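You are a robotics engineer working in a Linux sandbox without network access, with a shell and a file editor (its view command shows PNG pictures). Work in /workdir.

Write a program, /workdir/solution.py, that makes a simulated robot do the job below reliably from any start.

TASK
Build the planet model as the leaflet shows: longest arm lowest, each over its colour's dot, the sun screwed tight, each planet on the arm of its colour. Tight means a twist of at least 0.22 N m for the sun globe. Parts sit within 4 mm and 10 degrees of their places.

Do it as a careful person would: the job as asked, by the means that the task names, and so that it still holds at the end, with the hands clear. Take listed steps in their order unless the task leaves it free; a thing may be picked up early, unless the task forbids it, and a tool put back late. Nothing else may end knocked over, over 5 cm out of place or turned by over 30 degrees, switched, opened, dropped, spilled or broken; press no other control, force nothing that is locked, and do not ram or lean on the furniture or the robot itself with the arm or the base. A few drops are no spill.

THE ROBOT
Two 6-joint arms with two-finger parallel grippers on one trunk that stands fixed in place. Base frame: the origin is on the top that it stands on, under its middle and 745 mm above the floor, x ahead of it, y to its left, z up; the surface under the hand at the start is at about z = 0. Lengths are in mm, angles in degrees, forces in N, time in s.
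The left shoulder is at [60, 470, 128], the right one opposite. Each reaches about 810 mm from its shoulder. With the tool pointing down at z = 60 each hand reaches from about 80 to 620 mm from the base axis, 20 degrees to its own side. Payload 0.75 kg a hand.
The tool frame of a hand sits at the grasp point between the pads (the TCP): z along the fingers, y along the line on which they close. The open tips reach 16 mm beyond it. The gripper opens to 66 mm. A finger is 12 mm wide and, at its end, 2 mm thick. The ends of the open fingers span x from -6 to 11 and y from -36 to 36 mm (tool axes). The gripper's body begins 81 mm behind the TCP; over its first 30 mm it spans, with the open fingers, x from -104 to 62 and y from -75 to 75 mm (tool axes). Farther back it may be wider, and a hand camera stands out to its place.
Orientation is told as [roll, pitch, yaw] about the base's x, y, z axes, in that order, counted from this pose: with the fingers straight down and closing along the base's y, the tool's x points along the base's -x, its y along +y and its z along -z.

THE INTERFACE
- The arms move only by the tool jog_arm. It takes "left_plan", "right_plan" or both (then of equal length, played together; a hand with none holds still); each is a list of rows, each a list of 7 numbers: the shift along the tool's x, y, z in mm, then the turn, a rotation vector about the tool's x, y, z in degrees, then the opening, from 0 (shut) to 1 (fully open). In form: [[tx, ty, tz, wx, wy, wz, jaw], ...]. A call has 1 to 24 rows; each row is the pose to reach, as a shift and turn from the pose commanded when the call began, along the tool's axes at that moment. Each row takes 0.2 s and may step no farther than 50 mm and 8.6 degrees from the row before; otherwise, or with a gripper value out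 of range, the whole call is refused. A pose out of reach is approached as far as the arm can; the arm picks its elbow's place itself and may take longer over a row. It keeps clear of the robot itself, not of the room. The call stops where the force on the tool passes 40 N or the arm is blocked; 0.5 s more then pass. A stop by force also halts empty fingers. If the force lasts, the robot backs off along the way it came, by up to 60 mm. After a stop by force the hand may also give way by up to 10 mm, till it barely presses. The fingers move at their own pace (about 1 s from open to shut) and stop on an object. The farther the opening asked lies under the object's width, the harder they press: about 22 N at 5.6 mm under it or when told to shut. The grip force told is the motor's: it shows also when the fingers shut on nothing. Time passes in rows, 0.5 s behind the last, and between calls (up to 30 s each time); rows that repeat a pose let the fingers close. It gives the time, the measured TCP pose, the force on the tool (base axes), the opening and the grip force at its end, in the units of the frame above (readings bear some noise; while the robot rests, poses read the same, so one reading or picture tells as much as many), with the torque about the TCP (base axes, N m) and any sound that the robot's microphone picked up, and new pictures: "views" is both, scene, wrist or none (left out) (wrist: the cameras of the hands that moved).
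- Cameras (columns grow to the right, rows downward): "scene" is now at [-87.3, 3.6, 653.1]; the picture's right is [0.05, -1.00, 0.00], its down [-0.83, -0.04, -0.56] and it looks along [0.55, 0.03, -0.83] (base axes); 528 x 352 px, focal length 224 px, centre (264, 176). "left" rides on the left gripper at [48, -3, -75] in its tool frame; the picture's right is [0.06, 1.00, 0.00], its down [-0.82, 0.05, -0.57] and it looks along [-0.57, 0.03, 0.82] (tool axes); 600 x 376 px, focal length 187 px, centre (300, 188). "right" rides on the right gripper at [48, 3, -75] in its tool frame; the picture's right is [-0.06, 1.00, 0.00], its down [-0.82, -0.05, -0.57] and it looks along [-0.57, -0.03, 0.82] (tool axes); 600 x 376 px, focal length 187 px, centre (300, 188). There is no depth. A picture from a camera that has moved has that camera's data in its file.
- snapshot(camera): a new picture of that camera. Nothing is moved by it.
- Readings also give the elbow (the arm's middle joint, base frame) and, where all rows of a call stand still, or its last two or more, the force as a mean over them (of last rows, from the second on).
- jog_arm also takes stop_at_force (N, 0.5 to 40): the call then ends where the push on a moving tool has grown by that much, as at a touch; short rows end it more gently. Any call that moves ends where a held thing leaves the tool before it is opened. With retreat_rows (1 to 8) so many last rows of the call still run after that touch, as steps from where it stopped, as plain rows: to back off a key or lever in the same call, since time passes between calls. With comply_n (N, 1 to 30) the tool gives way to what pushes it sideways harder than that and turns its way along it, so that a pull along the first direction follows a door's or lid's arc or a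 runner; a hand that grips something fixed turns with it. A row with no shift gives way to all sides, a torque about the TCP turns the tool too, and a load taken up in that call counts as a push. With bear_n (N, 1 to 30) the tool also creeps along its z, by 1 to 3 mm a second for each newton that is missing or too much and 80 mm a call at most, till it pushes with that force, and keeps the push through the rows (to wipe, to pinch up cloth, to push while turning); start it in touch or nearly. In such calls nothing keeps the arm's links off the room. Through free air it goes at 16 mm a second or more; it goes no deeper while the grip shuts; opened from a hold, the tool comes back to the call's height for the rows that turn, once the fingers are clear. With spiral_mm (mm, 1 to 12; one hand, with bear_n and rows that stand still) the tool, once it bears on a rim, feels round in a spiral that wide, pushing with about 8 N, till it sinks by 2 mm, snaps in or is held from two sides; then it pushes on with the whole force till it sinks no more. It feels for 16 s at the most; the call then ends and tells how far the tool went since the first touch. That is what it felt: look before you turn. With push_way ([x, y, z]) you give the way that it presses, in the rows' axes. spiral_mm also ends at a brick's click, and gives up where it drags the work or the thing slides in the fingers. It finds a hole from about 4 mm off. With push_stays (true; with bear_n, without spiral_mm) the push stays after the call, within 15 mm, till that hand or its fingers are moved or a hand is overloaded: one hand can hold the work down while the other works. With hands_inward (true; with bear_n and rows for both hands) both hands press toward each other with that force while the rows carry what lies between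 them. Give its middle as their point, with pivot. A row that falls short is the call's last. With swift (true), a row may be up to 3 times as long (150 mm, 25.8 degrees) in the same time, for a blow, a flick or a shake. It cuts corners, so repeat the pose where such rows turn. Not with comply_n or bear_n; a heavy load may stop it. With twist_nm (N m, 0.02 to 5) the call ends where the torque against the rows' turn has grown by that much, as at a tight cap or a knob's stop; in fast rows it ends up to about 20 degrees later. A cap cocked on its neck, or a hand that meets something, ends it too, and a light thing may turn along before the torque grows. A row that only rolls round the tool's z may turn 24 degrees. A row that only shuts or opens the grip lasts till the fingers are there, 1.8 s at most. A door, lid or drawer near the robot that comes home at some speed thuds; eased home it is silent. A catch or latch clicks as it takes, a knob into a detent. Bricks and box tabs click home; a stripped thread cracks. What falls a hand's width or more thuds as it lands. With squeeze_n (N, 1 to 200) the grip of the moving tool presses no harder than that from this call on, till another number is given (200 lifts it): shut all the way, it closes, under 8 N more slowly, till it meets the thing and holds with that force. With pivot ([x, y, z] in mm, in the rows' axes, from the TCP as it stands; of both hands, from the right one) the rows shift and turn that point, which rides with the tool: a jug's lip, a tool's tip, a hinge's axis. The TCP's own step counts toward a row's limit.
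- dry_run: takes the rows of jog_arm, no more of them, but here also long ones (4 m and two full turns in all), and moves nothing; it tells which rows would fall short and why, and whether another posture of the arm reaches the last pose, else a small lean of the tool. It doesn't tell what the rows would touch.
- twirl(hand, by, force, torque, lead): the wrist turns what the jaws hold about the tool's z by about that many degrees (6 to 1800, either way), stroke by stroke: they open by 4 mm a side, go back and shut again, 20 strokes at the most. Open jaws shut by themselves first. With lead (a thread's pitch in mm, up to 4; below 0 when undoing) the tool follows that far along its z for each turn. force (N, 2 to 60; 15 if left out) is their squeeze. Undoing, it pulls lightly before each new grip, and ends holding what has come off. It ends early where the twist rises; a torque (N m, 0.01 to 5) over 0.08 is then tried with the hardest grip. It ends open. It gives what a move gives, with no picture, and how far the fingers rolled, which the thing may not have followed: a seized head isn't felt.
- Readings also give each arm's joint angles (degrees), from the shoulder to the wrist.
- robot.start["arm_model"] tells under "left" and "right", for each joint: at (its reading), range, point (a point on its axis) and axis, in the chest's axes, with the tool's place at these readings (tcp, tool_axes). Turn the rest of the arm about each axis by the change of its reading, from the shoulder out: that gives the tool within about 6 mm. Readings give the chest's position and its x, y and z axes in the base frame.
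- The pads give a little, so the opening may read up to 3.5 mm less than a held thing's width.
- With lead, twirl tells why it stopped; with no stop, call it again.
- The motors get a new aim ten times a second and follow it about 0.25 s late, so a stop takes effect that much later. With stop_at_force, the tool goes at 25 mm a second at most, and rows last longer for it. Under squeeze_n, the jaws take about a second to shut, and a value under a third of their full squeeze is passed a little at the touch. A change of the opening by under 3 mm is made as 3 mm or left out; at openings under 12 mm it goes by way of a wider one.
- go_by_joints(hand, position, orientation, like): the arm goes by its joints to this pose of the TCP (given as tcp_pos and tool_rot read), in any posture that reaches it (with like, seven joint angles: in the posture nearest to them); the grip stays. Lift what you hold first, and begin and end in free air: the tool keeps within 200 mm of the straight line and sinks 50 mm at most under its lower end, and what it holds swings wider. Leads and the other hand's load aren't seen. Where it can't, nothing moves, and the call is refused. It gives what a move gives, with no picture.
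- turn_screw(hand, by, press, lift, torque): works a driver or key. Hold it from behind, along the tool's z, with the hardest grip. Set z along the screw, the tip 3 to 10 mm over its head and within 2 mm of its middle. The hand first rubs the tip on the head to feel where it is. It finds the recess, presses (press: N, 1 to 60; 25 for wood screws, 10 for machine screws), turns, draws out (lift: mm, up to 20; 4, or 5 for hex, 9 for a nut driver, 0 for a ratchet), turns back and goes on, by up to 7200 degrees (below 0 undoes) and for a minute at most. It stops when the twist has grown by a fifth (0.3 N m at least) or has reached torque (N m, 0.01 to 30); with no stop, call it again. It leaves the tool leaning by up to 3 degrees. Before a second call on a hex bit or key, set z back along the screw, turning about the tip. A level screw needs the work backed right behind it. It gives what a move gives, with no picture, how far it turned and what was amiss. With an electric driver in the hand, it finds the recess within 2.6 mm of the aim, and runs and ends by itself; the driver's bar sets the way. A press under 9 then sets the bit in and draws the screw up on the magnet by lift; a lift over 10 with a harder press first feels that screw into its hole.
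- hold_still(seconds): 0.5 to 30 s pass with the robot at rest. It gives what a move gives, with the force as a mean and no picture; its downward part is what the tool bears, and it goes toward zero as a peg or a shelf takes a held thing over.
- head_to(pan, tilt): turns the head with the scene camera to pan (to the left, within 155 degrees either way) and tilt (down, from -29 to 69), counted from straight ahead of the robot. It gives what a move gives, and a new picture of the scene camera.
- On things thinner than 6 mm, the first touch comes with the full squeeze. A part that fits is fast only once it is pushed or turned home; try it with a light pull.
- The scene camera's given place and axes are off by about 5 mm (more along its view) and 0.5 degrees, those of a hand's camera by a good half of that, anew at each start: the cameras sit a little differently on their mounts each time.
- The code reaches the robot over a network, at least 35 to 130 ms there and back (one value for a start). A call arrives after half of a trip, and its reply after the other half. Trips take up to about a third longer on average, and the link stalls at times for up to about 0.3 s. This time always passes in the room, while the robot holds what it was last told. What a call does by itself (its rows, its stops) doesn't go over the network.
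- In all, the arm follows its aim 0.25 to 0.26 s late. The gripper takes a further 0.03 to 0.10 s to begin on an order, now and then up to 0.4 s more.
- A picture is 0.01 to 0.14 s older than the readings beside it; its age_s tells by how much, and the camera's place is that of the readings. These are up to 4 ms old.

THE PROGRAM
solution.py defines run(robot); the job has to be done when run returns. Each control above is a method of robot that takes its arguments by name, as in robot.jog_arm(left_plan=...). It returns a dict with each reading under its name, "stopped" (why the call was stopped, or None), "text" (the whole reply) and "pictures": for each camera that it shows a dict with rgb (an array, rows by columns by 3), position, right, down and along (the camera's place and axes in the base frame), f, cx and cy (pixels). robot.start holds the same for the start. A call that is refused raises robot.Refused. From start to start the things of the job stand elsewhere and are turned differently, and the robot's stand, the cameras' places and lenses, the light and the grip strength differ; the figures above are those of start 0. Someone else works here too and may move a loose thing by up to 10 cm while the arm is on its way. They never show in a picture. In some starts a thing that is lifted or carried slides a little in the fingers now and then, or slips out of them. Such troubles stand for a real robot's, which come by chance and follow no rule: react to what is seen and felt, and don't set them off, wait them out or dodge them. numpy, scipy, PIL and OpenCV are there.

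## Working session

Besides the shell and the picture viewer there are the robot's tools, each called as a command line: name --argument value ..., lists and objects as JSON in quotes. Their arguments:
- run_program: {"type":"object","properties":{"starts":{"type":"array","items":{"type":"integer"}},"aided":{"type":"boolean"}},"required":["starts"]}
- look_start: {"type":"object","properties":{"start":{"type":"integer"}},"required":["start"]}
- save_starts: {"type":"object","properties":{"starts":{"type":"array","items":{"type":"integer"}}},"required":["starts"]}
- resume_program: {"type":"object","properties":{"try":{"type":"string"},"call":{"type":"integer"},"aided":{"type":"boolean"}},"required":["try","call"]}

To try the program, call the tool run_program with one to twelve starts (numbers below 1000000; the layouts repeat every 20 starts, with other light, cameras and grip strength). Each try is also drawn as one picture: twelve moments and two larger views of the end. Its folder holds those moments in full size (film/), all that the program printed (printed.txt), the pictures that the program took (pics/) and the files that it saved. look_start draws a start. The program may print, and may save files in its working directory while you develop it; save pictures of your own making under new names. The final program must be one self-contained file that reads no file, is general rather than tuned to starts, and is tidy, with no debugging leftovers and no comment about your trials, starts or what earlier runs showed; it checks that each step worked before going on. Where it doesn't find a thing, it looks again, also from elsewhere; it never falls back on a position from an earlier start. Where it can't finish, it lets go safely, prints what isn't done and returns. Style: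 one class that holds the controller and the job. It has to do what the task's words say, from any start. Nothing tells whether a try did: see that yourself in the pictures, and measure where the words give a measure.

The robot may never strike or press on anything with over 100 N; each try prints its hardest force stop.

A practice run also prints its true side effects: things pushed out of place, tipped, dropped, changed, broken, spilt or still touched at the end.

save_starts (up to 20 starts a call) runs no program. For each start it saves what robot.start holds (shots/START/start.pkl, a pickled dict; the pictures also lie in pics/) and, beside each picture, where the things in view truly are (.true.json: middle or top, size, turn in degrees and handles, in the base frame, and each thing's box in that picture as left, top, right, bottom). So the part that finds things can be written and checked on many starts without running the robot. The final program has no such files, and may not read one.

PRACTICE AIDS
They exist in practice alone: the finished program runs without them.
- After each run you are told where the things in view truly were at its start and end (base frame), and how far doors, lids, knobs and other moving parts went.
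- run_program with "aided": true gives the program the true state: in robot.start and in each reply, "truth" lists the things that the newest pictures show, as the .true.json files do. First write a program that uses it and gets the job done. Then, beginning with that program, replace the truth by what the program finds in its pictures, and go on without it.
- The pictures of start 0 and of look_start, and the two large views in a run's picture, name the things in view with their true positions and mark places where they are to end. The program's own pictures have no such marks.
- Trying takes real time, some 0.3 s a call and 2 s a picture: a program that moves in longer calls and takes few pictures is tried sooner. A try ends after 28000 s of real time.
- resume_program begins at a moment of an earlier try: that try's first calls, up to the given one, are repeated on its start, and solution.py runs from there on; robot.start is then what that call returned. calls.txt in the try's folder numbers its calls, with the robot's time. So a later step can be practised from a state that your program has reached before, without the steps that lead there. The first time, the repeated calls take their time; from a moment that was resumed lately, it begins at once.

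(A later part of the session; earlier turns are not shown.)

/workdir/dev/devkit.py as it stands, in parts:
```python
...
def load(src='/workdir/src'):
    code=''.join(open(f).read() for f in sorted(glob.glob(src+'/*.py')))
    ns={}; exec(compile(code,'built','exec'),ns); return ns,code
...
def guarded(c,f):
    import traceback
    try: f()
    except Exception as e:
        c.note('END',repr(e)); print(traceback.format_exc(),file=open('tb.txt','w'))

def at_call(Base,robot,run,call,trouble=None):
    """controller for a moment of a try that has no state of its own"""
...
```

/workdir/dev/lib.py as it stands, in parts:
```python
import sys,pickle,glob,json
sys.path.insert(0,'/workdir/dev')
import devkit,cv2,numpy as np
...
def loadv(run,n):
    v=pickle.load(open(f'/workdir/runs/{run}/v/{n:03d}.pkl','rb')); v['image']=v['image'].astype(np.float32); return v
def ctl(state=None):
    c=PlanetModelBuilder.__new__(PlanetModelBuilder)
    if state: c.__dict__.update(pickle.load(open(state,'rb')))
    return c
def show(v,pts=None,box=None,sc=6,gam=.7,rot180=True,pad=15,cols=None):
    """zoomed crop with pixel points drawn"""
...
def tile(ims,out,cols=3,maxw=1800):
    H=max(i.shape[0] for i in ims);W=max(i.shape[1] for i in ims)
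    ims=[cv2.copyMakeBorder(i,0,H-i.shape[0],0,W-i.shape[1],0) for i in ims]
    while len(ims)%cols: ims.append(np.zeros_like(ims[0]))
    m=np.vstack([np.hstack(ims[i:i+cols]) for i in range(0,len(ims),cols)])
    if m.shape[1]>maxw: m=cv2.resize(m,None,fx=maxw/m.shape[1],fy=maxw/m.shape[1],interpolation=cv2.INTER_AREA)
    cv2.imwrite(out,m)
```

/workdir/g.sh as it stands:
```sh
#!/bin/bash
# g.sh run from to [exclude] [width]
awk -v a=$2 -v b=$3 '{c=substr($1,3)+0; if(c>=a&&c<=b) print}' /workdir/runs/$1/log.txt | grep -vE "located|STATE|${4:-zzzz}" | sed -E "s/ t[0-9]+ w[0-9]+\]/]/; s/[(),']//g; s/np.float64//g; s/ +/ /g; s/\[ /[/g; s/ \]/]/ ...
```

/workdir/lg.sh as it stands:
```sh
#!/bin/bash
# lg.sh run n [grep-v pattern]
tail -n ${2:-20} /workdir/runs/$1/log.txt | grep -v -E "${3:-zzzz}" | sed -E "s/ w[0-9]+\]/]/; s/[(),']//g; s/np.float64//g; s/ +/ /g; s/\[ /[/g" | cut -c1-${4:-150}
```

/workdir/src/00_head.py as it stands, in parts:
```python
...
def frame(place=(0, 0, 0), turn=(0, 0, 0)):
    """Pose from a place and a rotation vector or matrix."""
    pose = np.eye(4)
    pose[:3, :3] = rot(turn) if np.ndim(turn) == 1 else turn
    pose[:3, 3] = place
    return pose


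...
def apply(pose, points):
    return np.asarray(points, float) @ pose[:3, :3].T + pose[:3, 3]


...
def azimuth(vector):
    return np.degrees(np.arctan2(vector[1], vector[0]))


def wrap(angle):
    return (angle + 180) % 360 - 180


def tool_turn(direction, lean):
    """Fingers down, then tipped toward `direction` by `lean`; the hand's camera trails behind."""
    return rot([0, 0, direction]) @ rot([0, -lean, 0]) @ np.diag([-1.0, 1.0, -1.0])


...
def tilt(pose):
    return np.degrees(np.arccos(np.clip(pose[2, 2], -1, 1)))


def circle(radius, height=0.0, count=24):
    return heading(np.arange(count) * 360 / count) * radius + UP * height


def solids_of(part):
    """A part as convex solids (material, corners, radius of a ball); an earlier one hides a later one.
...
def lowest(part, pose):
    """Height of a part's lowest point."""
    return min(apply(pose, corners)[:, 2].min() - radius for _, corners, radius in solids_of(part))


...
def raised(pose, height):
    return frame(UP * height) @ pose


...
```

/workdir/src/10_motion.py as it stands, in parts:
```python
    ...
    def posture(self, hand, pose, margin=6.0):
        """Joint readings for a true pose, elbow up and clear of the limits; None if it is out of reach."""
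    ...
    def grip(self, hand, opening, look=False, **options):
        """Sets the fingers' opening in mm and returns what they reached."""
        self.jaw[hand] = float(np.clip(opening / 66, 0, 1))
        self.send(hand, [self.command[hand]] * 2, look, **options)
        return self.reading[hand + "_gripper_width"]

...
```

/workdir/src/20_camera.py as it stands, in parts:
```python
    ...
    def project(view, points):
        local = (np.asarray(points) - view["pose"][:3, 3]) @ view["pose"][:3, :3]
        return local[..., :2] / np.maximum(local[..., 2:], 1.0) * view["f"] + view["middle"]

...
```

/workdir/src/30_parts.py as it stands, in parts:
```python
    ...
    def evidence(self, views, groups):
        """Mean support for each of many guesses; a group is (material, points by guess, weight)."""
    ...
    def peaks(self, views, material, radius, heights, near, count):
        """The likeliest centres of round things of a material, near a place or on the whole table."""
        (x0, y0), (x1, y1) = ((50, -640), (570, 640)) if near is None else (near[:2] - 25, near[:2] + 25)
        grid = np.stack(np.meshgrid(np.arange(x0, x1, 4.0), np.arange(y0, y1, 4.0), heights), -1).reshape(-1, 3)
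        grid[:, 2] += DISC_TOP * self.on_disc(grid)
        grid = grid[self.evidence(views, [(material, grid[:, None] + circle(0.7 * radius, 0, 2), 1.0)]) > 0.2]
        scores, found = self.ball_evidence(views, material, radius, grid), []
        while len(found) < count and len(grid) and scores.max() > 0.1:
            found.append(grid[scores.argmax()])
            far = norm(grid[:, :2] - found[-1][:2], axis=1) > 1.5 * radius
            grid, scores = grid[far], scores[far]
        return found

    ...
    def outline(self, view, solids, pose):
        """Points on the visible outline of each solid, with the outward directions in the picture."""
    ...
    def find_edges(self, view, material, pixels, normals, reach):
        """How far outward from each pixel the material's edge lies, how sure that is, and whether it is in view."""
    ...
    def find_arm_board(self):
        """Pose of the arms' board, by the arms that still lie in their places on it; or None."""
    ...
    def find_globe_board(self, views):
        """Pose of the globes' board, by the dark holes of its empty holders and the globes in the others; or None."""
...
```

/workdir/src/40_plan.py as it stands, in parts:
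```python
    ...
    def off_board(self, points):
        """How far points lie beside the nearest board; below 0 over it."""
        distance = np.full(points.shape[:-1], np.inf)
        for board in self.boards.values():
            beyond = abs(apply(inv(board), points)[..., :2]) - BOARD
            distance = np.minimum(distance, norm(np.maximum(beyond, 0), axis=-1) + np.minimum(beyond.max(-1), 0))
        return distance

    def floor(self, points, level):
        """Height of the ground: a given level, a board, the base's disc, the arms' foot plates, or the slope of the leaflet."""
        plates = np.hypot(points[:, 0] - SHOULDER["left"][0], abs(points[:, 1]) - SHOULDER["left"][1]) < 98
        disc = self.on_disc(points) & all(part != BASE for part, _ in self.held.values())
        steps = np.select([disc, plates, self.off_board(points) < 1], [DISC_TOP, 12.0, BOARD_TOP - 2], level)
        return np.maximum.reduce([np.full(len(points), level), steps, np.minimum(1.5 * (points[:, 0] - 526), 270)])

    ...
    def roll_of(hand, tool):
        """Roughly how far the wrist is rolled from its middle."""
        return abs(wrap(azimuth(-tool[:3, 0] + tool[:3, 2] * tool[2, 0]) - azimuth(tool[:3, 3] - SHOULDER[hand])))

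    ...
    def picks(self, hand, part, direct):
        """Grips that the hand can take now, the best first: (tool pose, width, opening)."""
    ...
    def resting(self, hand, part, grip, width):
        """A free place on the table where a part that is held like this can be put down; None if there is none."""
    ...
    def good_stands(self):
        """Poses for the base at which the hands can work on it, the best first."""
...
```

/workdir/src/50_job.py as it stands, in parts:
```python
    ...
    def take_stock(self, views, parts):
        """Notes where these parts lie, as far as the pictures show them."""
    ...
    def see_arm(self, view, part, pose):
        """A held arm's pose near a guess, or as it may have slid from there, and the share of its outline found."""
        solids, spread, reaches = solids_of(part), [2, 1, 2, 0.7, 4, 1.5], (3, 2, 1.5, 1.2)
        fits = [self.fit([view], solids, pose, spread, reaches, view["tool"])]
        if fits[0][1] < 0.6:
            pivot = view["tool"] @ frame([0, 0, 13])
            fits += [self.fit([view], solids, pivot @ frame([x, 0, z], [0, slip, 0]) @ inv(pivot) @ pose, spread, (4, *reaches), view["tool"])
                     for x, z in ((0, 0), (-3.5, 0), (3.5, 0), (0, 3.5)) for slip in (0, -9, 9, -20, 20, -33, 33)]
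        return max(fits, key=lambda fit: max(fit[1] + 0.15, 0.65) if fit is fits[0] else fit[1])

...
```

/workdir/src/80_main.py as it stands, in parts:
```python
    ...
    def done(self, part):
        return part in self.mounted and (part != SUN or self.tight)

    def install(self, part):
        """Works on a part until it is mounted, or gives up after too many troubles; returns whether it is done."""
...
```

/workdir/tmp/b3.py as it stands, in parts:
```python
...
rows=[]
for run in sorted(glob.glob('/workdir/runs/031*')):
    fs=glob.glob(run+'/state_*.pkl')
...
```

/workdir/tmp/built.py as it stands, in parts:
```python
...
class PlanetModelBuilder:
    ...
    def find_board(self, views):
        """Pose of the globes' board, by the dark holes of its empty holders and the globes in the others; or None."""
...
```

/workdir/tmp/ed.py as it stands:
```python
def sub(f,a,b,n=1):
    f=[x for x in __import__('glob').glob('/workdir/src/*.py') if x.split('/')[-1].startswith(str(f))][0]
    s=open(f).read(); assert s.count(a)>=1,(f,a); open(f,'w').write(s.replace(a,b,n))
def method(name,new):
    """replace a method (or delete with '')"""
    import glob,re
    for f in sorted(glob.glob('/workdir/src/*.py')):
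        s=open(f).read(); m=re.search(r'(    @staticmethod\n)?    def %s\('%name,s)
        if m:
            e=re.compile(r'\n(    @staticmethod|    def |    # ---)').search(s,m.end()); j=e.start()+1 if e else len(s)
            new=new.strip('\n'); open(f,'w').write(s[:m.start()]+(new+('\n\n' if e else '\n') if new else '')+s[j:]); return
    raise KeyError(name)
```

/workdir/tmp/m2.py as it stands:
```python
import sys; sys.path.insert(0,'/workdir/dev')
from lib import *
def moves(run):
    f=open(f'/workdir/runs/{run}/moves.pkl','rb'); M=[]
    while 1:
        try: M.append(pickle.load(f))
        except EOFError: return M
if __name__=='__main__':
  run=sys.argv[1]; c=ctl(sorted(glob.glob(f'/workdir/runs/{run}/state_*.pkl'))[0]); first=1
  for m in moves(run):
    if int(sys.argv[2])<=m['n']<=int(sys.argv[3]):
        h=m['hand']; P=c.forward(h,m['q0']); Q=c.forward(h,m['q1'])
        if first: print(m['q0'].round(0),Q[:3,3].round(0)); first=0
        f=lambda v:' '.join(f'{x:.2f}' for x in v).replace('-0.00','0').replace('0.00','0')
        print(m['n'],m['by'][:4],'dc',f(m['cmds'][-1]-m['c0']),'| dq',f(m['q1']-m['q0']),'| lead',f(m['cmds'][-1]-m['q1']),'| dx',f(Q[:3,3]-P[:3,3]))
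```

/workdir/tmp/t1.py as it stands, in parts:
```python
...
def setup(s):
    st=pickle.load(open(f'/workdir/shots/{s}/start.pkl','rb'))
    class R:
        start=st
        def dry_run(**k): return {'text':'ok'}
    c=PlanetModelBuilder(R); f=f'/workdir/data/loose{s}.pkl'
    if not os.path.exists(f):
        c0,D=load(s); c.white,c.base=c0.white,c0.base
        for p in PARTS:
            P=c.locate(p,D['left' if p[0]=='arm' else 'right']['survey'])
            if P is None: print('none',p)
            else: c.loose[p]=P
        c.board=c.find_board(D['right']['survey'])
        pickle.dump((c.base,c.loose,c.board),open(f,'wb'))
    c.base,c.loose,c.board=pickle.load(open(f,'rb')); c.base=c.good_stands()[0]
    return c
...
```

View /workdir/tmp/m1.png

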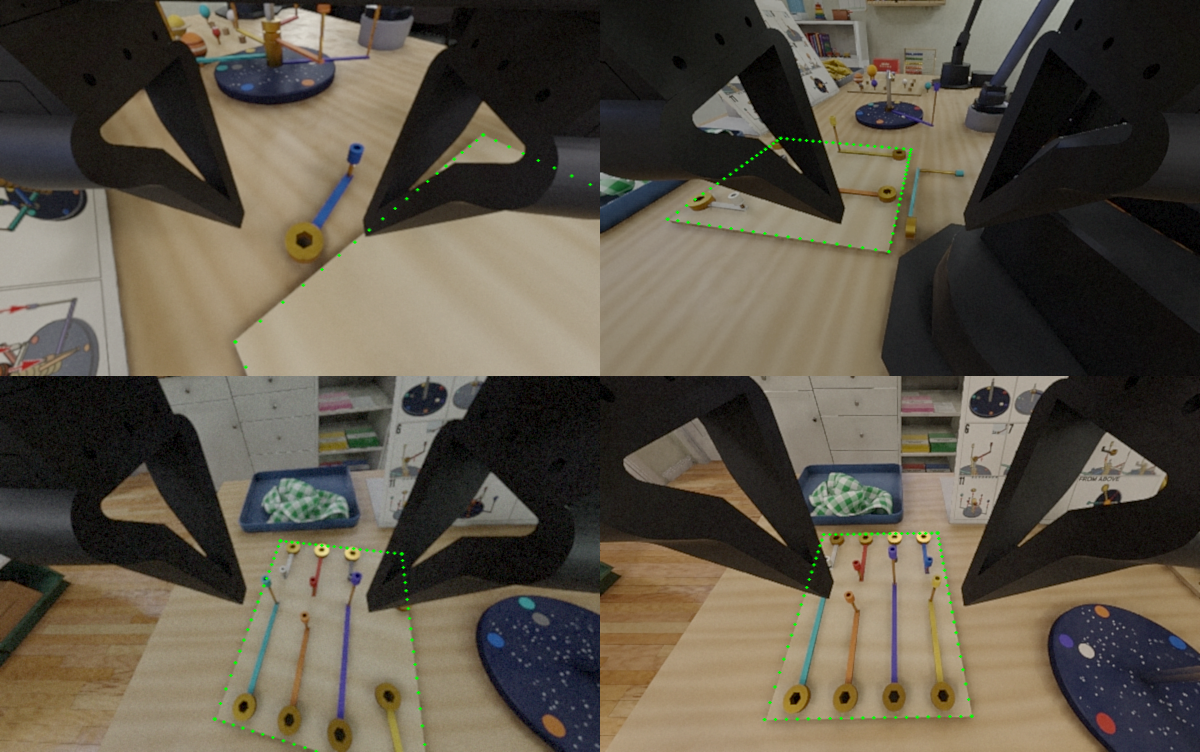

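```bash
cd /workdir && python3 - <<'E'
import sys; sys.path.insert(0,'/workdir/tmp')
from ed import *
sub(40,"self.off_board(points) < 1]","self.off_board(points) < 2.5]")
s=open('tmp/t1.py').read()
s=s.replace("c.find_board(","c.find_globe_board(").replace("c.base=c.good_stands()[0]","c.boards={'globe':c.board,'arm':c.find_arm_board()}; c.base=c.good_stands()[0]")
open('tmp/t1.py','w').write(s)
sys.path.insert(0,'/workdir/dev')
from lib import *
import os
for d in glob.glob('runs/031*'):
    fs=sorted(glob.glob(d+'/state_*.pkl'),key=lambda f:int(f.split('_')[-1][:-4]))
    if not fs: continue
    c=ctl(fs[0]); B={'globe':c.board,'arm':c.find_arm_board()}; s=int(d.split('start')[-1])
    pickle.dump((c.base,c.loose,c.board),open(f'data/loose{s}.pkl','wb'))
    for f in fs:
        x=pickle.load(open(f,'rb')); x['boards']=B; pickle.dump(x,open(f,'wb'))
E
(python3 tmp/t1.py 0 1 2 3 4 5 6 9 > tmp/o1.txt 2>&1 &  python3 tmp/t1.py 10 12 13 14 15 16 18 19 > tmp/o2.txt 2>&1; wait); cat tmp/o1.txt tmp/o2.txt | sed -E 's/board .* base//'
cat > tmp/a1.py <<'E'
import sys,resource; sys.path.insert(0,'/workdir/tmp')
from m2 import *
m=lambda:print(resource.getrusage(0).ru_maxrss//1024,end=' ')
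m(); c=ctl('runs/031_start19/state_36.pkl'); V=[loadv('031_start19',n) for n in range(16,22)]; print([v['camera'] for v in V]); m()
for p in [SUN]+PLANETS: c.take_stock(V,[p]); m()
c.find_globe_board(V); m()
E
python3 tmp/a1.py
```

```text
0  [250.  -8.] 152 15 | tea 2/-36 t66
Traceback (most recent call last):
  File "/workdir/tmp/t1.py", line 23, in <module>
    c=setup(s); o=[f" {c.base[:2,3]} {azimuth(c.base[:3,0]):.0f} {c.overreach(c.base).max():.0f}"]
  File "/workdir/tmp/t1.py", line 12, in setup
    c0,D=load(s); c.white,c.base=c0.white,c0.base
         ~~~~^^^
  File "/workdir/tmp/p1.py", line 12, in load
    D=pickle.load(open(f'/workdir/data/s{s}.pkl','rb')); c=ctl(); c.white={h:np.nanmedian(D[h]['dots'],0)[6] for h in SHOULDER}
                  ~~~~^^^^^^^^^^^^^^^^^^^^^^^^^^^^^^^^
FileNotFoundError: [Errno 2] No such file or directory: '/workdir/data/s1.pkl'
10  [260. -16.] 146 16 | tea* -0/-1 t89
12  [260. -16.] 147 16 | red -8/-1 t7 | sun* 2/-0 t91 | blu* -75/6 t149
13  [260.  -8.] 148 8 | yel* -29/6 t46
14  [260. -16.] 148 16
Traceback (most recent call last):
  File "/workdir/tmp/t1.py", line 23, in <module>
    c=setup(s); o=[f" {c.base[:2,3]} {azimuth(c.base[:3,0]):.0f} {c.overreach(c.base).max():.0f}"]
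  File "/workdir/tmp/t1.py", line 12, in setup
    c0,D=load(s); c.white,c.base=c0.white,c0.base
         ~~~~^^^
  File "/workdir/tmp/p1.py", line 12, in load
    D=pickle.load(open(f'/workdir/data/s{s}.pkl','rb')); c=ctl(); c.white={h:np.nanmedian(D[h]['dots'],0)[6] for h in SHOULDER}
                  ~~~~^^^^^^^^^^^^^^^^^^^^^^^^^^^^^^^^
FileNotFoundError: [Errno 2] No such file or directory: '/workdir/data/s15.pkl'
90 Traceback (most recent call last):
  File "<stdin>", line 16, in <module>
EOFError: Ran out of input
Traceback (most recent call last):
  File "/workdir/tmp/a1.py", line 4, in <module>
    m(); c=ctl('runs/031_start19/state_36.pkl'); V=[loadv('031_start19',n) for n in range(16,22)]; print([v['camera'] for v in V]); m()
           ~~~^^^^^^^^^^^^^^^^^^^^^^^^^^^^^^^^^
  File "/workdir/dev/lib.py", line 9, in ctl
    if state: c.__dict__.update(pickle.load(open(state,'rb')))
                                            ~~~~^^^^^^^^^^^^
FileNotFoundError: [Errno 2] No such file or directory: 'runs/031_start19/state_36.pkl'
```

```bash
cd /workdir && python3 - <<'E'
import sys; sys.path.insert(0,'/workdir/dev')
from lib import *
import os
for d in glob.glob('runs/031*'):
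    fs=sorted(glob.glob(d+'/state_*.pkl'),key=lambda f:int(f.split('_')[-1][:-4]))
    if not fs: continue
    c=ctl(fs[0]); B={'globe':c.board,'arm':c.find_arm_board()}; s=int(d.split('start')[-1]); print(s,fs[0].split('_')[-1],end='; ')
    pickle.dump((c.base,c.loose,c.board),open(f'data/loose{s}.pkl','wb'))
    for f in fs:
        try: x=pickle.load(open(f,'rb'))
        except EOFError: os.remove(f); continue
        x['boards']=B; pickle.dump(x,open(f,'wb'))
E
(python3 tmp/t1.py 0 1 2 3 4 5 6 > tmp/o1.txt 2>&1 &  python3 tmp/t1.py 9 15 16 18 19 > tmp/o2.txt 2>&1; wait); cat tmp/o1.txt tmp/o2.txt | sed -E 's/board .* base//'
sed -i 's/state_36/state_37/' tmp/a1.py; python3 tmp/a1.py
```

```text
12 40.pkl; 5 38.pkl; 10 38.pkl; 0 38.pkl; 6 38.pkl; 1 40.pkl; 15 38.pkl; 13 39.pkl; 4 39.pkl; 2 38.pkl; 19 38.pkl; 0  [250.  -8.] 152 15 | gre 20/12 t31 | tea 4/-30 t62
1  [270. -16.] 151 19 | tea 3/-6 t49
2  [260. -16.] 145 16 | red -46/-6 t9 | blu 76/13 t13 | red -177/-30 t76 | ora 14/-18 t64
3  [240.  -8.] 29 22 | blu 91/13 t13 | red 164/-36 t57
4  [260. -16.] 147 16
5  [260.   8.] 145 24
6  [260.  -8.] 149 8 | sun* 86/6 t108
9  [270. -16.] 152 19 | blu 93/3 t13
15  [260.  -8.] 150 8
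16  [240. -24.] 25 16 | blu -151/-3 t21
18  [260.  -8.] 150 8 | blu* 4/18 t70
19  [260.  16.] 149 27 | sun* 101/6 t93 | whi -89/-30 t74
90 Traceback (most recent call last):
  File "/workdir/tmp/a1.py", line 4, in <module>
    m(); c=ctl('runs/031_start19/state_37.pkl'); V=[loadv('031_start19',n) for n in range(16,22)]; print([v['camera'] for v in V]); m()
           ~~~^^^^^^^^^^^^^^^^^^^^^^^^^^^^^^^^^
  File "/workdir/dev/lib.py", line 9, in ctl
    if state: c.__dict__.update(pickle.load(open(state,'rb')))
                                            ~~~~^^^^^^^^^^^^
FileNotFoundError: [Errno 2] No such file or directory: 'runs/031_start19/state_37.pkl'
```

```bash
cd /workdir && sed -i 's/state_37/state_38/' tmp/a1.py; python3 tmp/a1.py; ./g.sh 031_start15 395 800 'base|foot|at grip|pick|rest|socket|held|peg|gripped' 110 | head -70
```

```text
90 ['right', 'right', 'right', 'right', 'right', 'right']
107 252 258 258 269 277 277 277 277 277 277 [c401 v108] sun [0.86 0.05 148.43] 0.81
[c409 v109] sun [0.88 -0.09 147.53] 0.81
[c418 v110] sun [0.77 0.03 146.47] 0.81
[c426 v111] sun [0.89 -0. 145.47] 0.86
[c435 v112] sun [0.91 -0.2 144.97] 0.81
[c446 v113] sun [0.76 0.01 143.74] 0.88
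[c454 v114] sun [1.04 -0.19 143.38] 0.85
[c462 v114] tighten 0.04 9.6 [0. 0.27 0.34 0.34]
[c467 v115] sun [0.86 -0.08 143.29] 0.87
[c496 v122] try 0.0 0.24 -0.17 0.34 -5.07 -3.73
[c500 v123] mounted globe grey [-0.33 -0.06 0.9] 0.78
[c536 v130] try 0.0 0.47 1.29 -0.28 -1.51 -1.55
[c543 v132] try -1.1 0.05 1.21 0.04 -8.12 -7.21
[c547 v133] mounted globe white [-0.49 0.38 0.55] 0.83
[c577 v140] try 0.0 0.35 -0.81 0.01 -6.99 -6.98
[c581 v141] mounted globe blue [-0.61 0.21 0.02] 0.74
[c616 v148] try 0.0 0.49 0.07 -0.43 -5.52 -5.67
[c620 v149] mounted globe red [-0.2 0.02 -0.] 0.66
[c649 v156] try 0.0 0.07 -0.81 0.2 -6.99 -6.74
[c653 v157] mounted globe orange [-0.87 -0.15 1.66] 0.74
[c682 v164] try 0.0 0.31 1.68 0.9 -8.11 -8.18
[c686 v165] mounted globe yellow [-0.65 -0.67 1.51] 0.84
[c725 v172] try 0.0 0.2 -0.56 -0.05 -5.3 -5.44
[c729 v173] mounted globe teal [-0.14 -0.47 0.71] 0.79
[c767 v180] try 0.0 0.92 0.28 0.19 -1.65 -1.59
[c774 v182] try -1.1 0.3 0.36 -1.8 -1.57 -0.52
[c783 v184] try -2.1 0.23 1.59 0.15 -7.19 -5.59
[c787 v185] mounted globe purple [-0.25 -0.23 -0.36] 0.79
[c791 v188] review {sun: [0.74 0.71 0.78] grey: [0.36 0.48 0.68] white: [0.0 0.54 0.64] blue: [0.63 0.0 0.62] 
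```

```bash
cd /workdir && python3 - <<'E'
import sys; sys.path.insert(0,'/workdir/tmp')
from ed import *
sub(30,'''        grid = grid[self.evidence(views, [(material, grid[:, None] + circle(0.7 * radius, 0, 2), 1.0)]) > 0.2]
''','''        grid = np.vstack([piece[self.evidence(views, [(material, piece[:, None] + circle(0.7 * radius, 0, 2), 1.0)]) > 0.2]
                          for piece in np.array_split(grid, len(grid) // 20000 + 1)])
''')
E
python3 tmp/a1.py
cat >> dev/devkit.py <<'E'

def auto(Base,robot):
    """find the try and call that this resume starts from; take over a trouble logged at that call"""
    r=robot.start; best=(1e9,)
    for d in sorted(glob.glob('/workdir/runs/0[3-9]*')+glob.glob('/workdir/runs/1*')):
        if not(os.path.exists(d+'/calls.txt') and os.path.exists(d+'/moves.pkl')): continue
        ns=[int(w[0]) for w in map(str.split,open(d+'/calls.txt')) if w and w[0].isdigit() and abs(float(w[1])-r['t'])<0.11]
        if not ns: continue
        f=open(d+'/moves.pkl','rb')
        while 1:
            try: m=pickle.load(f)
            except EOFError: break
            if abs(m['n']-ns[-1])<6:
                e=abs(np.delete(r[m['hand']+'_joint angles'],2)-m['q1']).sum()
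                if e<=best[0]: best=(e,d.split('/')[-1],ns[-1])
    _,run,call=best; print(best)
    tr=[l.split('TROUBLE')[1] for l in open(f'/workdir/runs/{run}/log.txt') if l.startswith(f'[c{call} ') and 'TROUBLE' in l]
    return at_call(Base,robot,run,call,tr[0] if tr else None)
E
cat > tmp/sol_one.py <<'E'
import sys; sys.path.insert(0,'/workdir/dev')
import devkit; ns,_=devkit.load(); globals().update(ns)
def run(robot):
    c=devkit.auto(PlanetModelBuilder,robot)
    devkit.guarded(c,lambda:c.install(next(p for p in PARTS if not c.done(p))))
E
cp tmp/sol_one.py solution.py; cut -d' ' -f1 runs/031_start10/states.txt | tr '\n' ' '
```

```text
90 ['right', 'right', 'right', 'right', 'right', 'right']
107 200 218 218 218 224 244 244 244 244 244 38 59 77 100 123 
```

resume_program --try "031_start4" --call 387 --aided true

```text
start 4: the program ran to its end; ended at 716 s after 32 calls; force stops 0; side effects: none; picture: runs/033_start4/film.png
truly, at the start (base frame, mm): planet model base middle [260.0, 91.0, 60.0], turned -174.0 degrees; purple planet arm middle [269.0, 368.0, 55.0], turned -11.0 degrees; neptune globe middle [440.0, -265.0, 29.0], turned -180.0 degrees; teal planet arm middle [284.0, 484.0, 50.0], turned -11.0 degrees; uranus globe middle [197.0, -364.0, 28.0], turned 150.0 degrees; yellow planet arm middle [173.0, 321.0, 44.0], turned -179.0 degrees; saturn globe middle [340.0, -265.0, 33.0], turned -180.0 degrees; orange planet arm middle [257.0, 430.0, 39.0], turned -11.0 degrees; jupiter globe middle [384.0, -180.0, 34.0], turned 59.0 degrees; red planet arm middle [420.0, 398.0, 33.0], turned 169.0 degrees; mars globe middle [258.0, -192.0, 23.0], turned 44.0 degrees; blue planet arm middle [387.0, 257.0, 28.0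], turned -20.0 degrees; earth globe middle [340.0, -345.0, 27.0], turned -180.0 degrees; white planet arm middle [444.0, 452.0, 22.0], turned 169.0 degrees; venus globe middle [167.0, -183.0, 17.0], turned -103.0 degrees; grey planet arm middle [428.0, 337.0, 17.0], turned 169.0 degrees
truly, at the end (base frame, mm): planet model base middle [245.0, -7.0, 60.0], turned 147.0 degrees; purple planet arm middle [183.0, 34.0, 65.0], turned 147.0 degrees; neptune globe middle [440.0, -265.0, 29.0], turned -180.0 degrees; teal planet arm middle [301.0, -43.0, 71.0], turned -33.0 degrees; uranus globe middle [197.0, -364.0, 28.0], turned 150.0 degrees; yellow planet arm middle [242.0, -65.0, 76.0], turned -93.0 degrees; saturn globe middle [340.0, -265.0, 33.0], turned -180.0 degrees; orange planet arm middle [248.0, 44.0, 81.0], turned 87.0 degrees; jupiter globe middle [384.0, -180.0, 34.0], turned 59.0 degrees; red planet arm middle [207.0, -26.0, 87.0], turned -153.0 degrees; mars globe middle [258.0, -192.0, 23.0], turned 44.0 degrees; blue planet arm middle [277.0, 10.0, 92.0], turned 27.0 degrees; earth globe middle [340.0, -345.0, 27.0], turned -180.0 degrees; white planet arm middle [220.0, 10.0, 97.0], turned 146.0 degrees; venus globe middle [167.0, -183.0, 17.0], turned -103.0 degrees; mercury globe middle [321.0, -209.0, 22.0], turned -19.0 degrees
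(np.float64(0.1111470317333687), '031_start4', 387)
```

```bash
cd /workdir && ./g.sh 033_start4 0 9999 'base' 120 | head -50; cat runs/033_start4/tb.txt
```

```text
[c390 v84] held arm white [-0.51 0.01 19.06] [-0.01 -0. -1.] -150.1 0.71 23.4 0
[c392 v85] held arm white [-0.5 0.1 19.03] [-0.02 -0. -1.] -150.31 0.72 23.4 0
[c392 v85] aim [-0.69 -0.92 135.48] [-0.12 0.19 0.45]
[c401 v86] held arm white [-0.16 0.03 18.57] [-0.02 -0. -1.] -150.29 0.7 23.4 0
[c401 v86] aim [-0.29 -0.68 113.19] [-0.7 -0.41 -0.02]
[c410 v86] settled 0.2 [0.19 -0.03 106.97]
[c412 v87] held arm white [-0.3 0.1 18.51] [-0.02 0. -1.] -150.63 0.55 23.4 0
[c412 v87] aim [0.08 0.08 95.19] [-0.77 -1.62 0.49]
[c413 v87] down [0.41 0.47 1.26] [8.9 -18.0 1.1]
[c414 v87] down [-0.06 0.38 -0.88] [0.8 -4.7 10.9]
[c415 v87] down [-0.1 0.37 -0.96] [-1.7 3.9 10.0]
[c419 v88] mounted arm white [0.18 0.48 -0.14] [-0.18 0.53 -0.65] 0.6cat: runs/033_start4/tb.txt: No such file or directory
```

```bash
cd /workdir && cat > tmp/a2.py <<'E'
import sys; sys.path.insert(0,'/workdir/tmp')
from m2 import *
def edges(c,v,part,P):
    g,b=[np.zeros((0,2))],[np.zeros((0,2))]
    for m,p,nn in c.outline(v,solids_of(part),P):
        px=c.project(v,apply(P,p)); off,sure,sh=c.find_edges(v,m,px,nn,1.2); k=(sure>.3)&(abs(off)<1); g.append(px[k]); b.append(px[sh&~k])
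    return np.vstack(g),np.vstack(b)
if __name__=='__main__':
  ims=[]
  for run,st,n in (('031_start4',372,85),('031_start4',372,86),('031_start5',286,62),('031_start5',286,63)):
    c=ctl(f'runs/{run}/state_{st}.pkl'); v=loadv(run,n); part,g=c.held['left']
    for P,s in (c.fit([v],solids_of(part),v['tool']@g,[2, 1, 2, 0.7, 4, 1.5], (3, 2, 1.5, 1.2),v['tool']),c.see_arm(v,part,v['tool']@g)):
        e=edges(c,v,part,P); print(n,s,len(e[0]),len(e[1]),(inv(v['tool'])@P)[:3,2]); ims.append(show(v,e,box=[200,100,400,340],sc=2.2))
  tile(ims,'tmp/m1.png',4)
E
python3 tmp/a2.py
```

```text
85 0.6931818181818182 112 51 [-0.02 -0.   -1.  ]
85 0.6931818181818182 112 51 [-0.02 -0.   -1.  ]
86 0.5480225988700564 98 69 [-0.01 -0.   -1.  ]
86 0.7605633802816901 105 27 [ 0.44  0.03 -0.9 ]
62 0.6011029411764706 328 205 [-0.17  0.01 -0.99]
62 0.6011029411764706 328 205 [-0.17  0.01 -0.99]
63 0.5591216216216216 320 235 [-0.19  0.01 -0.98]
63 0.7922077922077922 307 232 [-0.18  0.01 -0.98]
```

View /workdir/tmp/m1.png

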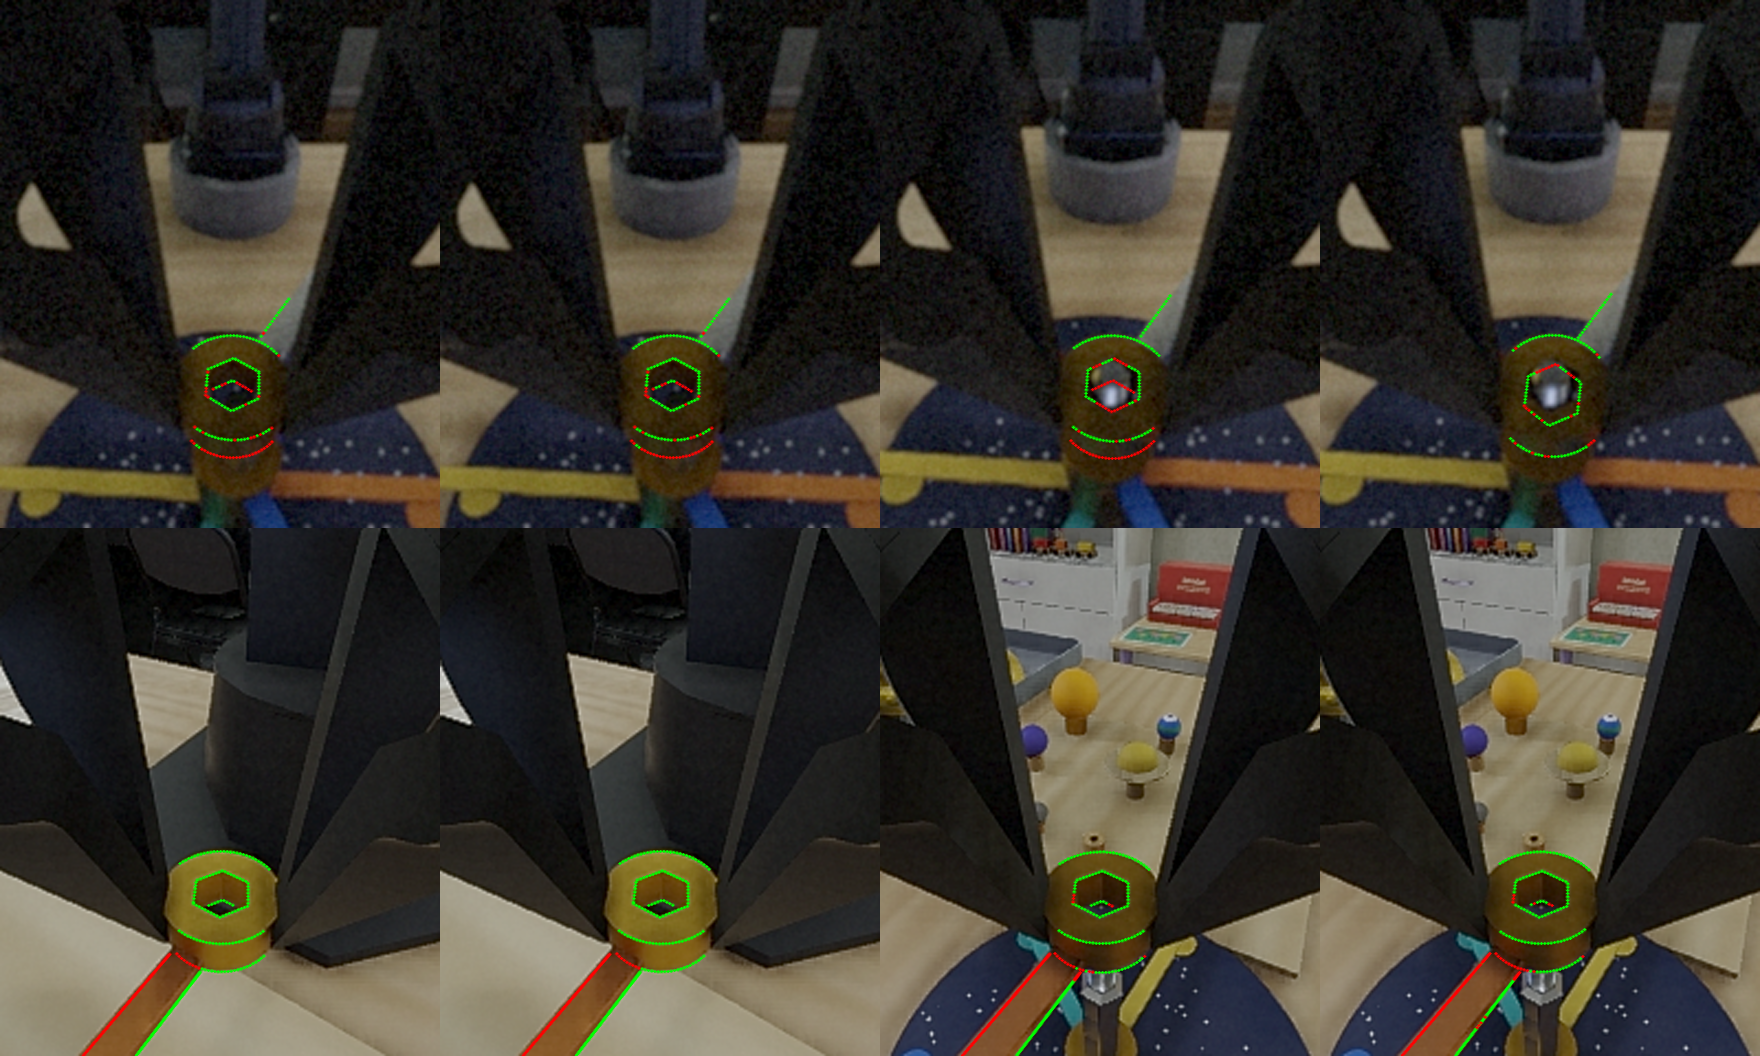

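```bash
cd /workdir && cat > tmp/a3.py <<'E'
import re,glob,sys,numpy as np
S={}
for f in sorted(sum([glob.glob(f'/workdir/runs/{p}/log.txt') for p in sys.argv[1:]],[])):
    last=None
    for l in open(f):
        if ' gripped ' in l: last=None
        m=re.match(r"\[c(\d+) v(\d+).*? held \('(\w+)', '(\w+)'\) \[(.*?)\] \[(.*?)\] (\S+) (\S+)",l)
        if not m: continue
        p=np.array(m[5].split(),float); a=np.array(m[6].split(),float); S.setdefault(m[3]+m[4],[]).append(float(m[8]))
        if last is not None and (np.linalg.norm(p-last[0])>1.3 or np.linalg.norm(a-last[1])>(.06 if m[3]=='arm' else .12)): print(f.split('/')[-2],m[1],m[2],m[3],m[4],(p-last[0]).round(1),(a-last[1]).round(2),m[8])
        last=(p,a)
for k,v in S.items(): print(k,np.percentile(v,[0,10,50]).round(2),end='; ')
E
python3 tmp/a3.py '02*' '03*'; grep -l "left the tool" runs/0[23]*/texts.txt
```

```text
020_start15 131 46 arm teal [-0.1 -0.1 -1.5] [-0.45  0.    0.11] 0.59
020_start15 137 47 arm teal [ 1.6 -0.   1.1] [ 0.26  0.   -0.09] 0.85
020_start5 88 38 arm purple [-2.9  0.2  2. ] [ 0.16 -0.02  0.04] 0.8
020_start6 537 105 arm blue [ 2.9  0.2 -3.7] [-0.09  0.    0.  ] 0.69
024_start0 495 122 globe sun [-1.3 -1.3 -0.6] [0. 0. 0.] 0.83
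024_start0 499 124 globe sun [-0.7  2.  -2.3] [0. 0. 0.] 0.91
024_start0 508 127 globe sun [ 0.8  1.5 -0.1] [0. 0. 0.] 0.9
024_start0 513 128 globe sun [-0.4 -1.2  0.4] [0. 0. 0.] 0.85
024_start0 517 130 globe sun [0.6 1.2 0.5] [0. 0. 0.] 0.91
024_start0 522 131 globe sun [-0.8 -1.3  0.2] [0. 0. 0.] 0.86
024_start0 526 133 globe sun [0.5 1.1 0.7] [0. 0. 0.] 0.9
024_start0 531 134 globe sun [-0.7 -1.3  0.1] [0. 0. 0.] 0.86
024_start0 540 137 globe sun [-3.8 -0.5 -2. ] [0. 0. 0.] 0.07
025_start0 493 122 globe sun [0.3 0.9 2. ] [0. 0. 0.] 0.05
028_start0 582 131 globe white [ 0.1 -0.   0. ] [-0.2  -0.62  0.41] 0.62
028_start0 584 132 globe white [-1.5 -1.2  1.9] [ 0.18  0.55 -0.4 ] 0.37
028_start0 589 134 globe white [ 1.3  1.8 -1.6] [ 0.09  0.12 -0.06] 0.78
028_start0 704 163 globe blue [-0.3 -0.   0.3] [-0.12 -0.86  0.75] 0.42
031_start1 193 49 arm teal [0.7 0.  0.5] [-0.08  0.    0.  ] 0.85
031_start1 379 89 arm white [ 0.6 -0.   0.3] [-0.07  0.    0.  ] 0.86
031_start12 792 182 globe red [ 0.6  0.1 -1.7] [0.   0.01 0.  ] 0.52
031_start19 204 54 arm yellow [0.3 0.  0.5] [-0.06  0.    0.  ] 0.81
031_start19 280 70 arm red [0.5 0.  0.4] [-0.08  0.    0.  ] 0.83
031_start19 312 78 arm blue [0.6 0.  0.3] [-0.07  0.    0.  ] 0.82
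031_start4 387 86 arm white [-2.  -0.5 -1.2] [0.45 0.03 0.1 ] 0.75
armpurple [0.52 0.59 0.71]; armteal [0.23 0.46 0.71]; armyellow [0.47 0.62 0.72]; armorange [0.44 0.56 0.74]; armred [0.53 0.61 0.72]; armblue [0.52 0.55 0.69]; armwhite [0.42 0.58 0.72]; armgrey [0.28 0.51 0.69]; globesun [0.05 0.49 0.8 ]; globewhite [0.23 0.42 0.78]; globeblue [0.42 0.5  0.61]; globered [0.46 0.54 0.6 ]; globeorange [0.54 0.56 0.63]; globeyellow [0.56 0.67 0.78]; globegrey [0.26 0.3  0.36]; globeteal [0.81 0.84 0.86]; globepurple [0.81 0.82 0.84]; runs/031_start10/texts.txt
runs/031_start2/texts.txt
```

```bash
cd /workdir && python3 - <<'E'
import sys; sys.path.insert(0,'/workdir/tmp')
from ed import *
sub(50,"if fits[0][1] < 0.6:","if fits[0][1] < 0.53:")
sub(50,"max(fit[1] + 0.15, 0.65) if","max(fit[1] + 0.22, 0.55) if")
E
```

```text
(no output)
```

resume_program --try "031_start10" --call 100 --aided true

```text
start 10: the program ran to its end; ended at 490 s after 79 calls; force stops 0; side effects: none; picture: runs/034_start10/film.png
truly, at the start (base frame, mm): planet model base middle [351.0, 14.0, 60.0], turned -104.0 degrees; purple planet arm middle [272.0, 274.0, 55.0], turned 1.0 degrees; neptune globe middle [380.0, -268.0, 27.0], turned 4.0 degrees; teal planet arm middle [117.0, 321.0, 10.0], turned -90.0 degrees; uranus globe middle [170.0, -306.0, 20.0], turned -13.0 degrees; yellow planet arm middle [257.0, 216.0, 44.0], turned 1.0 degrees; saturn globe middle [340.0, -365.0, 33.0], turned 180.0 degrees; orange planet arm middle [247.0, 332.0, 39.0], turned 1.0 degrees; jupiter globe middle [456.0, -303.0, 34.0], turned 63.0 degrees; red planet arm middle [413.0, 334.0, 33.0], turned -179.0 degrees; mars globe middle [164.0, -373.0, 15.0],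 turned 22.0 degrees; blue planet arm middle [421.0, 218.0, 28.0], turned -179.0 degrees; earth globe middle [340.0, -445.0, 27.0], turned 180.0 degrees; white planet arm middle [426.0, 392.0, 22.0], turned -179.0 degrees; venus globe middle [266.0, -325.0, 25.0], turned 169.0 degrees; grey planet arm middle [434.0, 276.0, 17.0], turned -179.0 degrees
truly, at the end (base frame, mm): planet model base middle [266.0, -16.0, 60.0], turned 145.0 degrees; purple planet arm middle [205.0, 28.0, 65.0], turned 144.0 degrees; neptune globe middle [380.0, -268.0, 27.0], turned 4.0 degrees; teal planet arm middle [369.0, 42.0, 10.0], turned -28.0 degrees; uranus globe middle [170.0, -306.0, 20.0], turned -13.0 degrees; yellow planet arm middle [257.0, 216.0, 44.0], turned 1.0 degrees; saturn globe middle [340.0, -365.0, 33.0], turned 180.0 degrees; orange planet arm middle [247.0, 332.0, 39.0], turned 1.0 degrees; jupiter globe middle [456.0, -303.0, 34.0], turned 63.0 degrees; red planet arm middle [413.0, 334.0, 33.0], turned -179.0 degrees; mars globe middle [164.0, -373.0, 15.0], turned 22.0 degrees; earth globe middle [340.0, -445.0, 27.0], turned 180.0 degrees; white planet arm middle [426.0, 392.0, 22.0], turned -179.0 degrees; venus globe middle [266.0, -325.0, 25.0], turned 169.0 degrees; grey planet arm middle [434.0, 276.0, 17.0], turned -179.0 degrees; mercury globe middle [432.0, -254.0, 22.0], turned 37.0 degrees
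(np.float64(0.42671430296628543), '031_start10', 100)
Gave up on the teal arm: there is no way to take the teal arm
```

```bash
cd /workdir && ./lg.sh 034_start10 99 'base|STATE' 130 | head -50; cat runs/034_start10/tb.txt
```

```text
[c107 v42 t295] located arm teal 0.82 0.8 [157.57 391.61 13.64] 88.76
[c110 v43 t305] pick arm teal [157.57 391.61 13.64] [157.06 391.24 12.76] [157.82 391.42 12.72] 0.85 88.29
[c115 v43 t312] at grip [0.21 -0.04 0.15]
[c116 v43 t314] gripped arm teal 10.9 11.5 25.9
[c119 v44 t317] held arm teal [-73.96 139.52 10.96] [1. 0.01 -0.01] -89.7 0.73 10.9 0
[c120 v45 t323] held arm teal [-72.69 139.23 10.17] [1. 0.01 -0.07] -89.35 0.62 10.9 0
[c123 v45 t329] put down arm teal [328.95 119. 5.69] 51.04
[c129 v47 t344] located arm teal 0.81 0.86 [326.55 112.18 14.33] 89.13
[c129 v47 t344] TROUBLE there is no way to take the teal arm
[c134 v49 t359] located arm teal 0.79 0.91 [326.51 112.22 13.69] 89.76
[c134 v49 t359] TROUBLE there is no way to take the teal arm
[c139 v51 t373] located arm teal 0.8 0.89 [326.53 112.11 14.31] 89.13
[c139 v51 t373] TROUBLE there is no way to take the teal arm
[c144 v53 t388] located arm teal 0.79 0.9 [326.46 112.06 14.06] 89.16
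[c144 v53 t388] TROUBLE there is no way to take the teal arm
[c149 v55 t403] located arm teal 0.79 0.89 [326.41 112.11 14.19] 89.2
[c149 v55 t403] TROUBLE there is no way to take the teal arm
[c154 v57 t418] located arm teal 0.8 0.88 [326.43 112.21 14.27] 89.29
[c154 v57 t418] TROUBLE there is no way to take the teal arm
[c159 v59 t432] located arm teal 0.79 0.89 [326.51 112.23 13.91] 89.7
[c159 v59 t432] TROUBLE there is no way to take the teal arm
[c164 v61 t447] located arm teal 0.79 0.9 [326.56 112.16 14.25] 89.51
[c164 v61 t447] TROUBLE there is no way to take the teal arm
[c169 v63 t462] located arm teal 0.8 0.88 [326.46 112.19 14.12] 89.5
[c169 v63 t462] TROUBLE there is no way to take the teal arm
[c174 v65 t476] located arm teal 0.81 0.89 [326.3 112.42 14.32] 89.35
[c174 v65 t476] TROUBLE there is no way to take the teal arm
[c179 v67 t490] located arm teal 0.8 0.89 [326.56 112.21 14.11] 89.5
[c179 v67 t490] TROUBLE there is no way to take the teal arm
cat: runs/034_start10/tb.txt: No such file or directory
```

```bash
cd /workdir && python3 - <<'E'
import sys; sys.path.insert(0,'/workdir/tmp')
from ed import *
method('lays','''
    def lays(self, hand, part, grip, spot):
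        """Ways to lay a held part on a spot so that it can be taken well from there: (cost, its pose, the next grip)."""
        outward = azimuth(spot - SHOULDER[hand])
        for lean in (0, -20, 20, -35, 35, 45) + (-50, 55, 65) * (part[0] == "arm"):
            turned = frame(turn=tool_turn(0, lean) @ grip[:3, :3])
            if part[0] == "arm" and tilt(turned) > 28:
                continue
            turned = raised(turned, 4 - lowest(part, turned))
            for way in range(0, 360, 20):
                pose = frame(spot, [0, 0, way]) @ turned
                if part[0] == "arm":
                    cost = 0.5 * tilt(pose) + 0.05 * max(0, abs(wrap(azimuth(pose[:3, 0]) - outward)) - 60)
                    retake = tool_turn(outward, 0)
                else:
                    retake = tool_turn(azimuth(pose[:3, 2]), -33)
                    cost = 0.1 * abs(tilt(pose) - 65) + 0.03 * self.roll_of(hand, frame(spot, retake))
                yield cost + 0.03 * abs(lean), pose, frame(spot + UP * 20, retake)
''')
E
cat > tmp/a4.py <<'E'
import sys,time; sys.path.insert(0,'/workdir/tmp')
from m2 import *
class R:
    def dry_run(**k): return {'text':'ok'}
for f in ('031_start10/state_100','034_start10/state_129'):
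    c=ctl(f'runs/{f}.pkl'); c.robot=R; p=('arm','teal'); h='left'
    L=list(c.picks(h,p,False)); print(len(L),c.chain[h][4].tolist()); seen=[]
    for tool,w,o in L:
        g=inv(tool)@c.loose[p]
        if any(abs(g[:3,:3]-x).max()<.02 for x in seen): continue
        seen.append(g[:3,:3]); t0=time.time(); P=c.resting(h,p,g,w)
        print(g[:3,3],g[:3,2],tool[:3,2],None if P is None else (P[:3,3],round(azimuth(P[:3,0])),round(tilt(P)),c.posture(h,P@inv(g)).round()),round(time.time()-t0,1))
E
python3 tmp/a4.py
```

```text
11 [[-175.0, 175.0], [-104.0, 70.0], [2.0, 178.0], [-175.0, 175.0], [-105.0, 126.0], [-175.0, 175.0]]
[  75.99 -140.     33.83] [-0.97  0.   -0.26] [ 0.24  0.09 -0.97] (array([270.  , 140.  ,   6.41]), -50, 10, array([  37.,   48.,   63.,   60.,   91., -117.])) 0.3
[-74.6 140.   14. ] [ 1.  0. -0.] [-0.02  0.1  -1.  ] None 0.0
[  78.6 -140.    14. ] [-1. -0. -0.] [-0.02  0.1  -1.  ] (array([270.  , 140.  ,   9.87]), -50, 25, array([  39.,   48.,   65.,   61.,   89., -117.])) 0.1
[-71.99 140.    33.83] [ 0.97 -0.   -0.26] [ 0.24  0.09 -0.97] (array([270.  , 140.  ,   9.87]), -50, 25, array([42., 43., 64., 48., 84., 69.])) 0.1
0 [[-175.0, 175.0], [-104.0, 70.0], [2.0, 178.0], [-175.0, 175.0], [-105.0, 126.0], [-175.0, 175.0]]
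```

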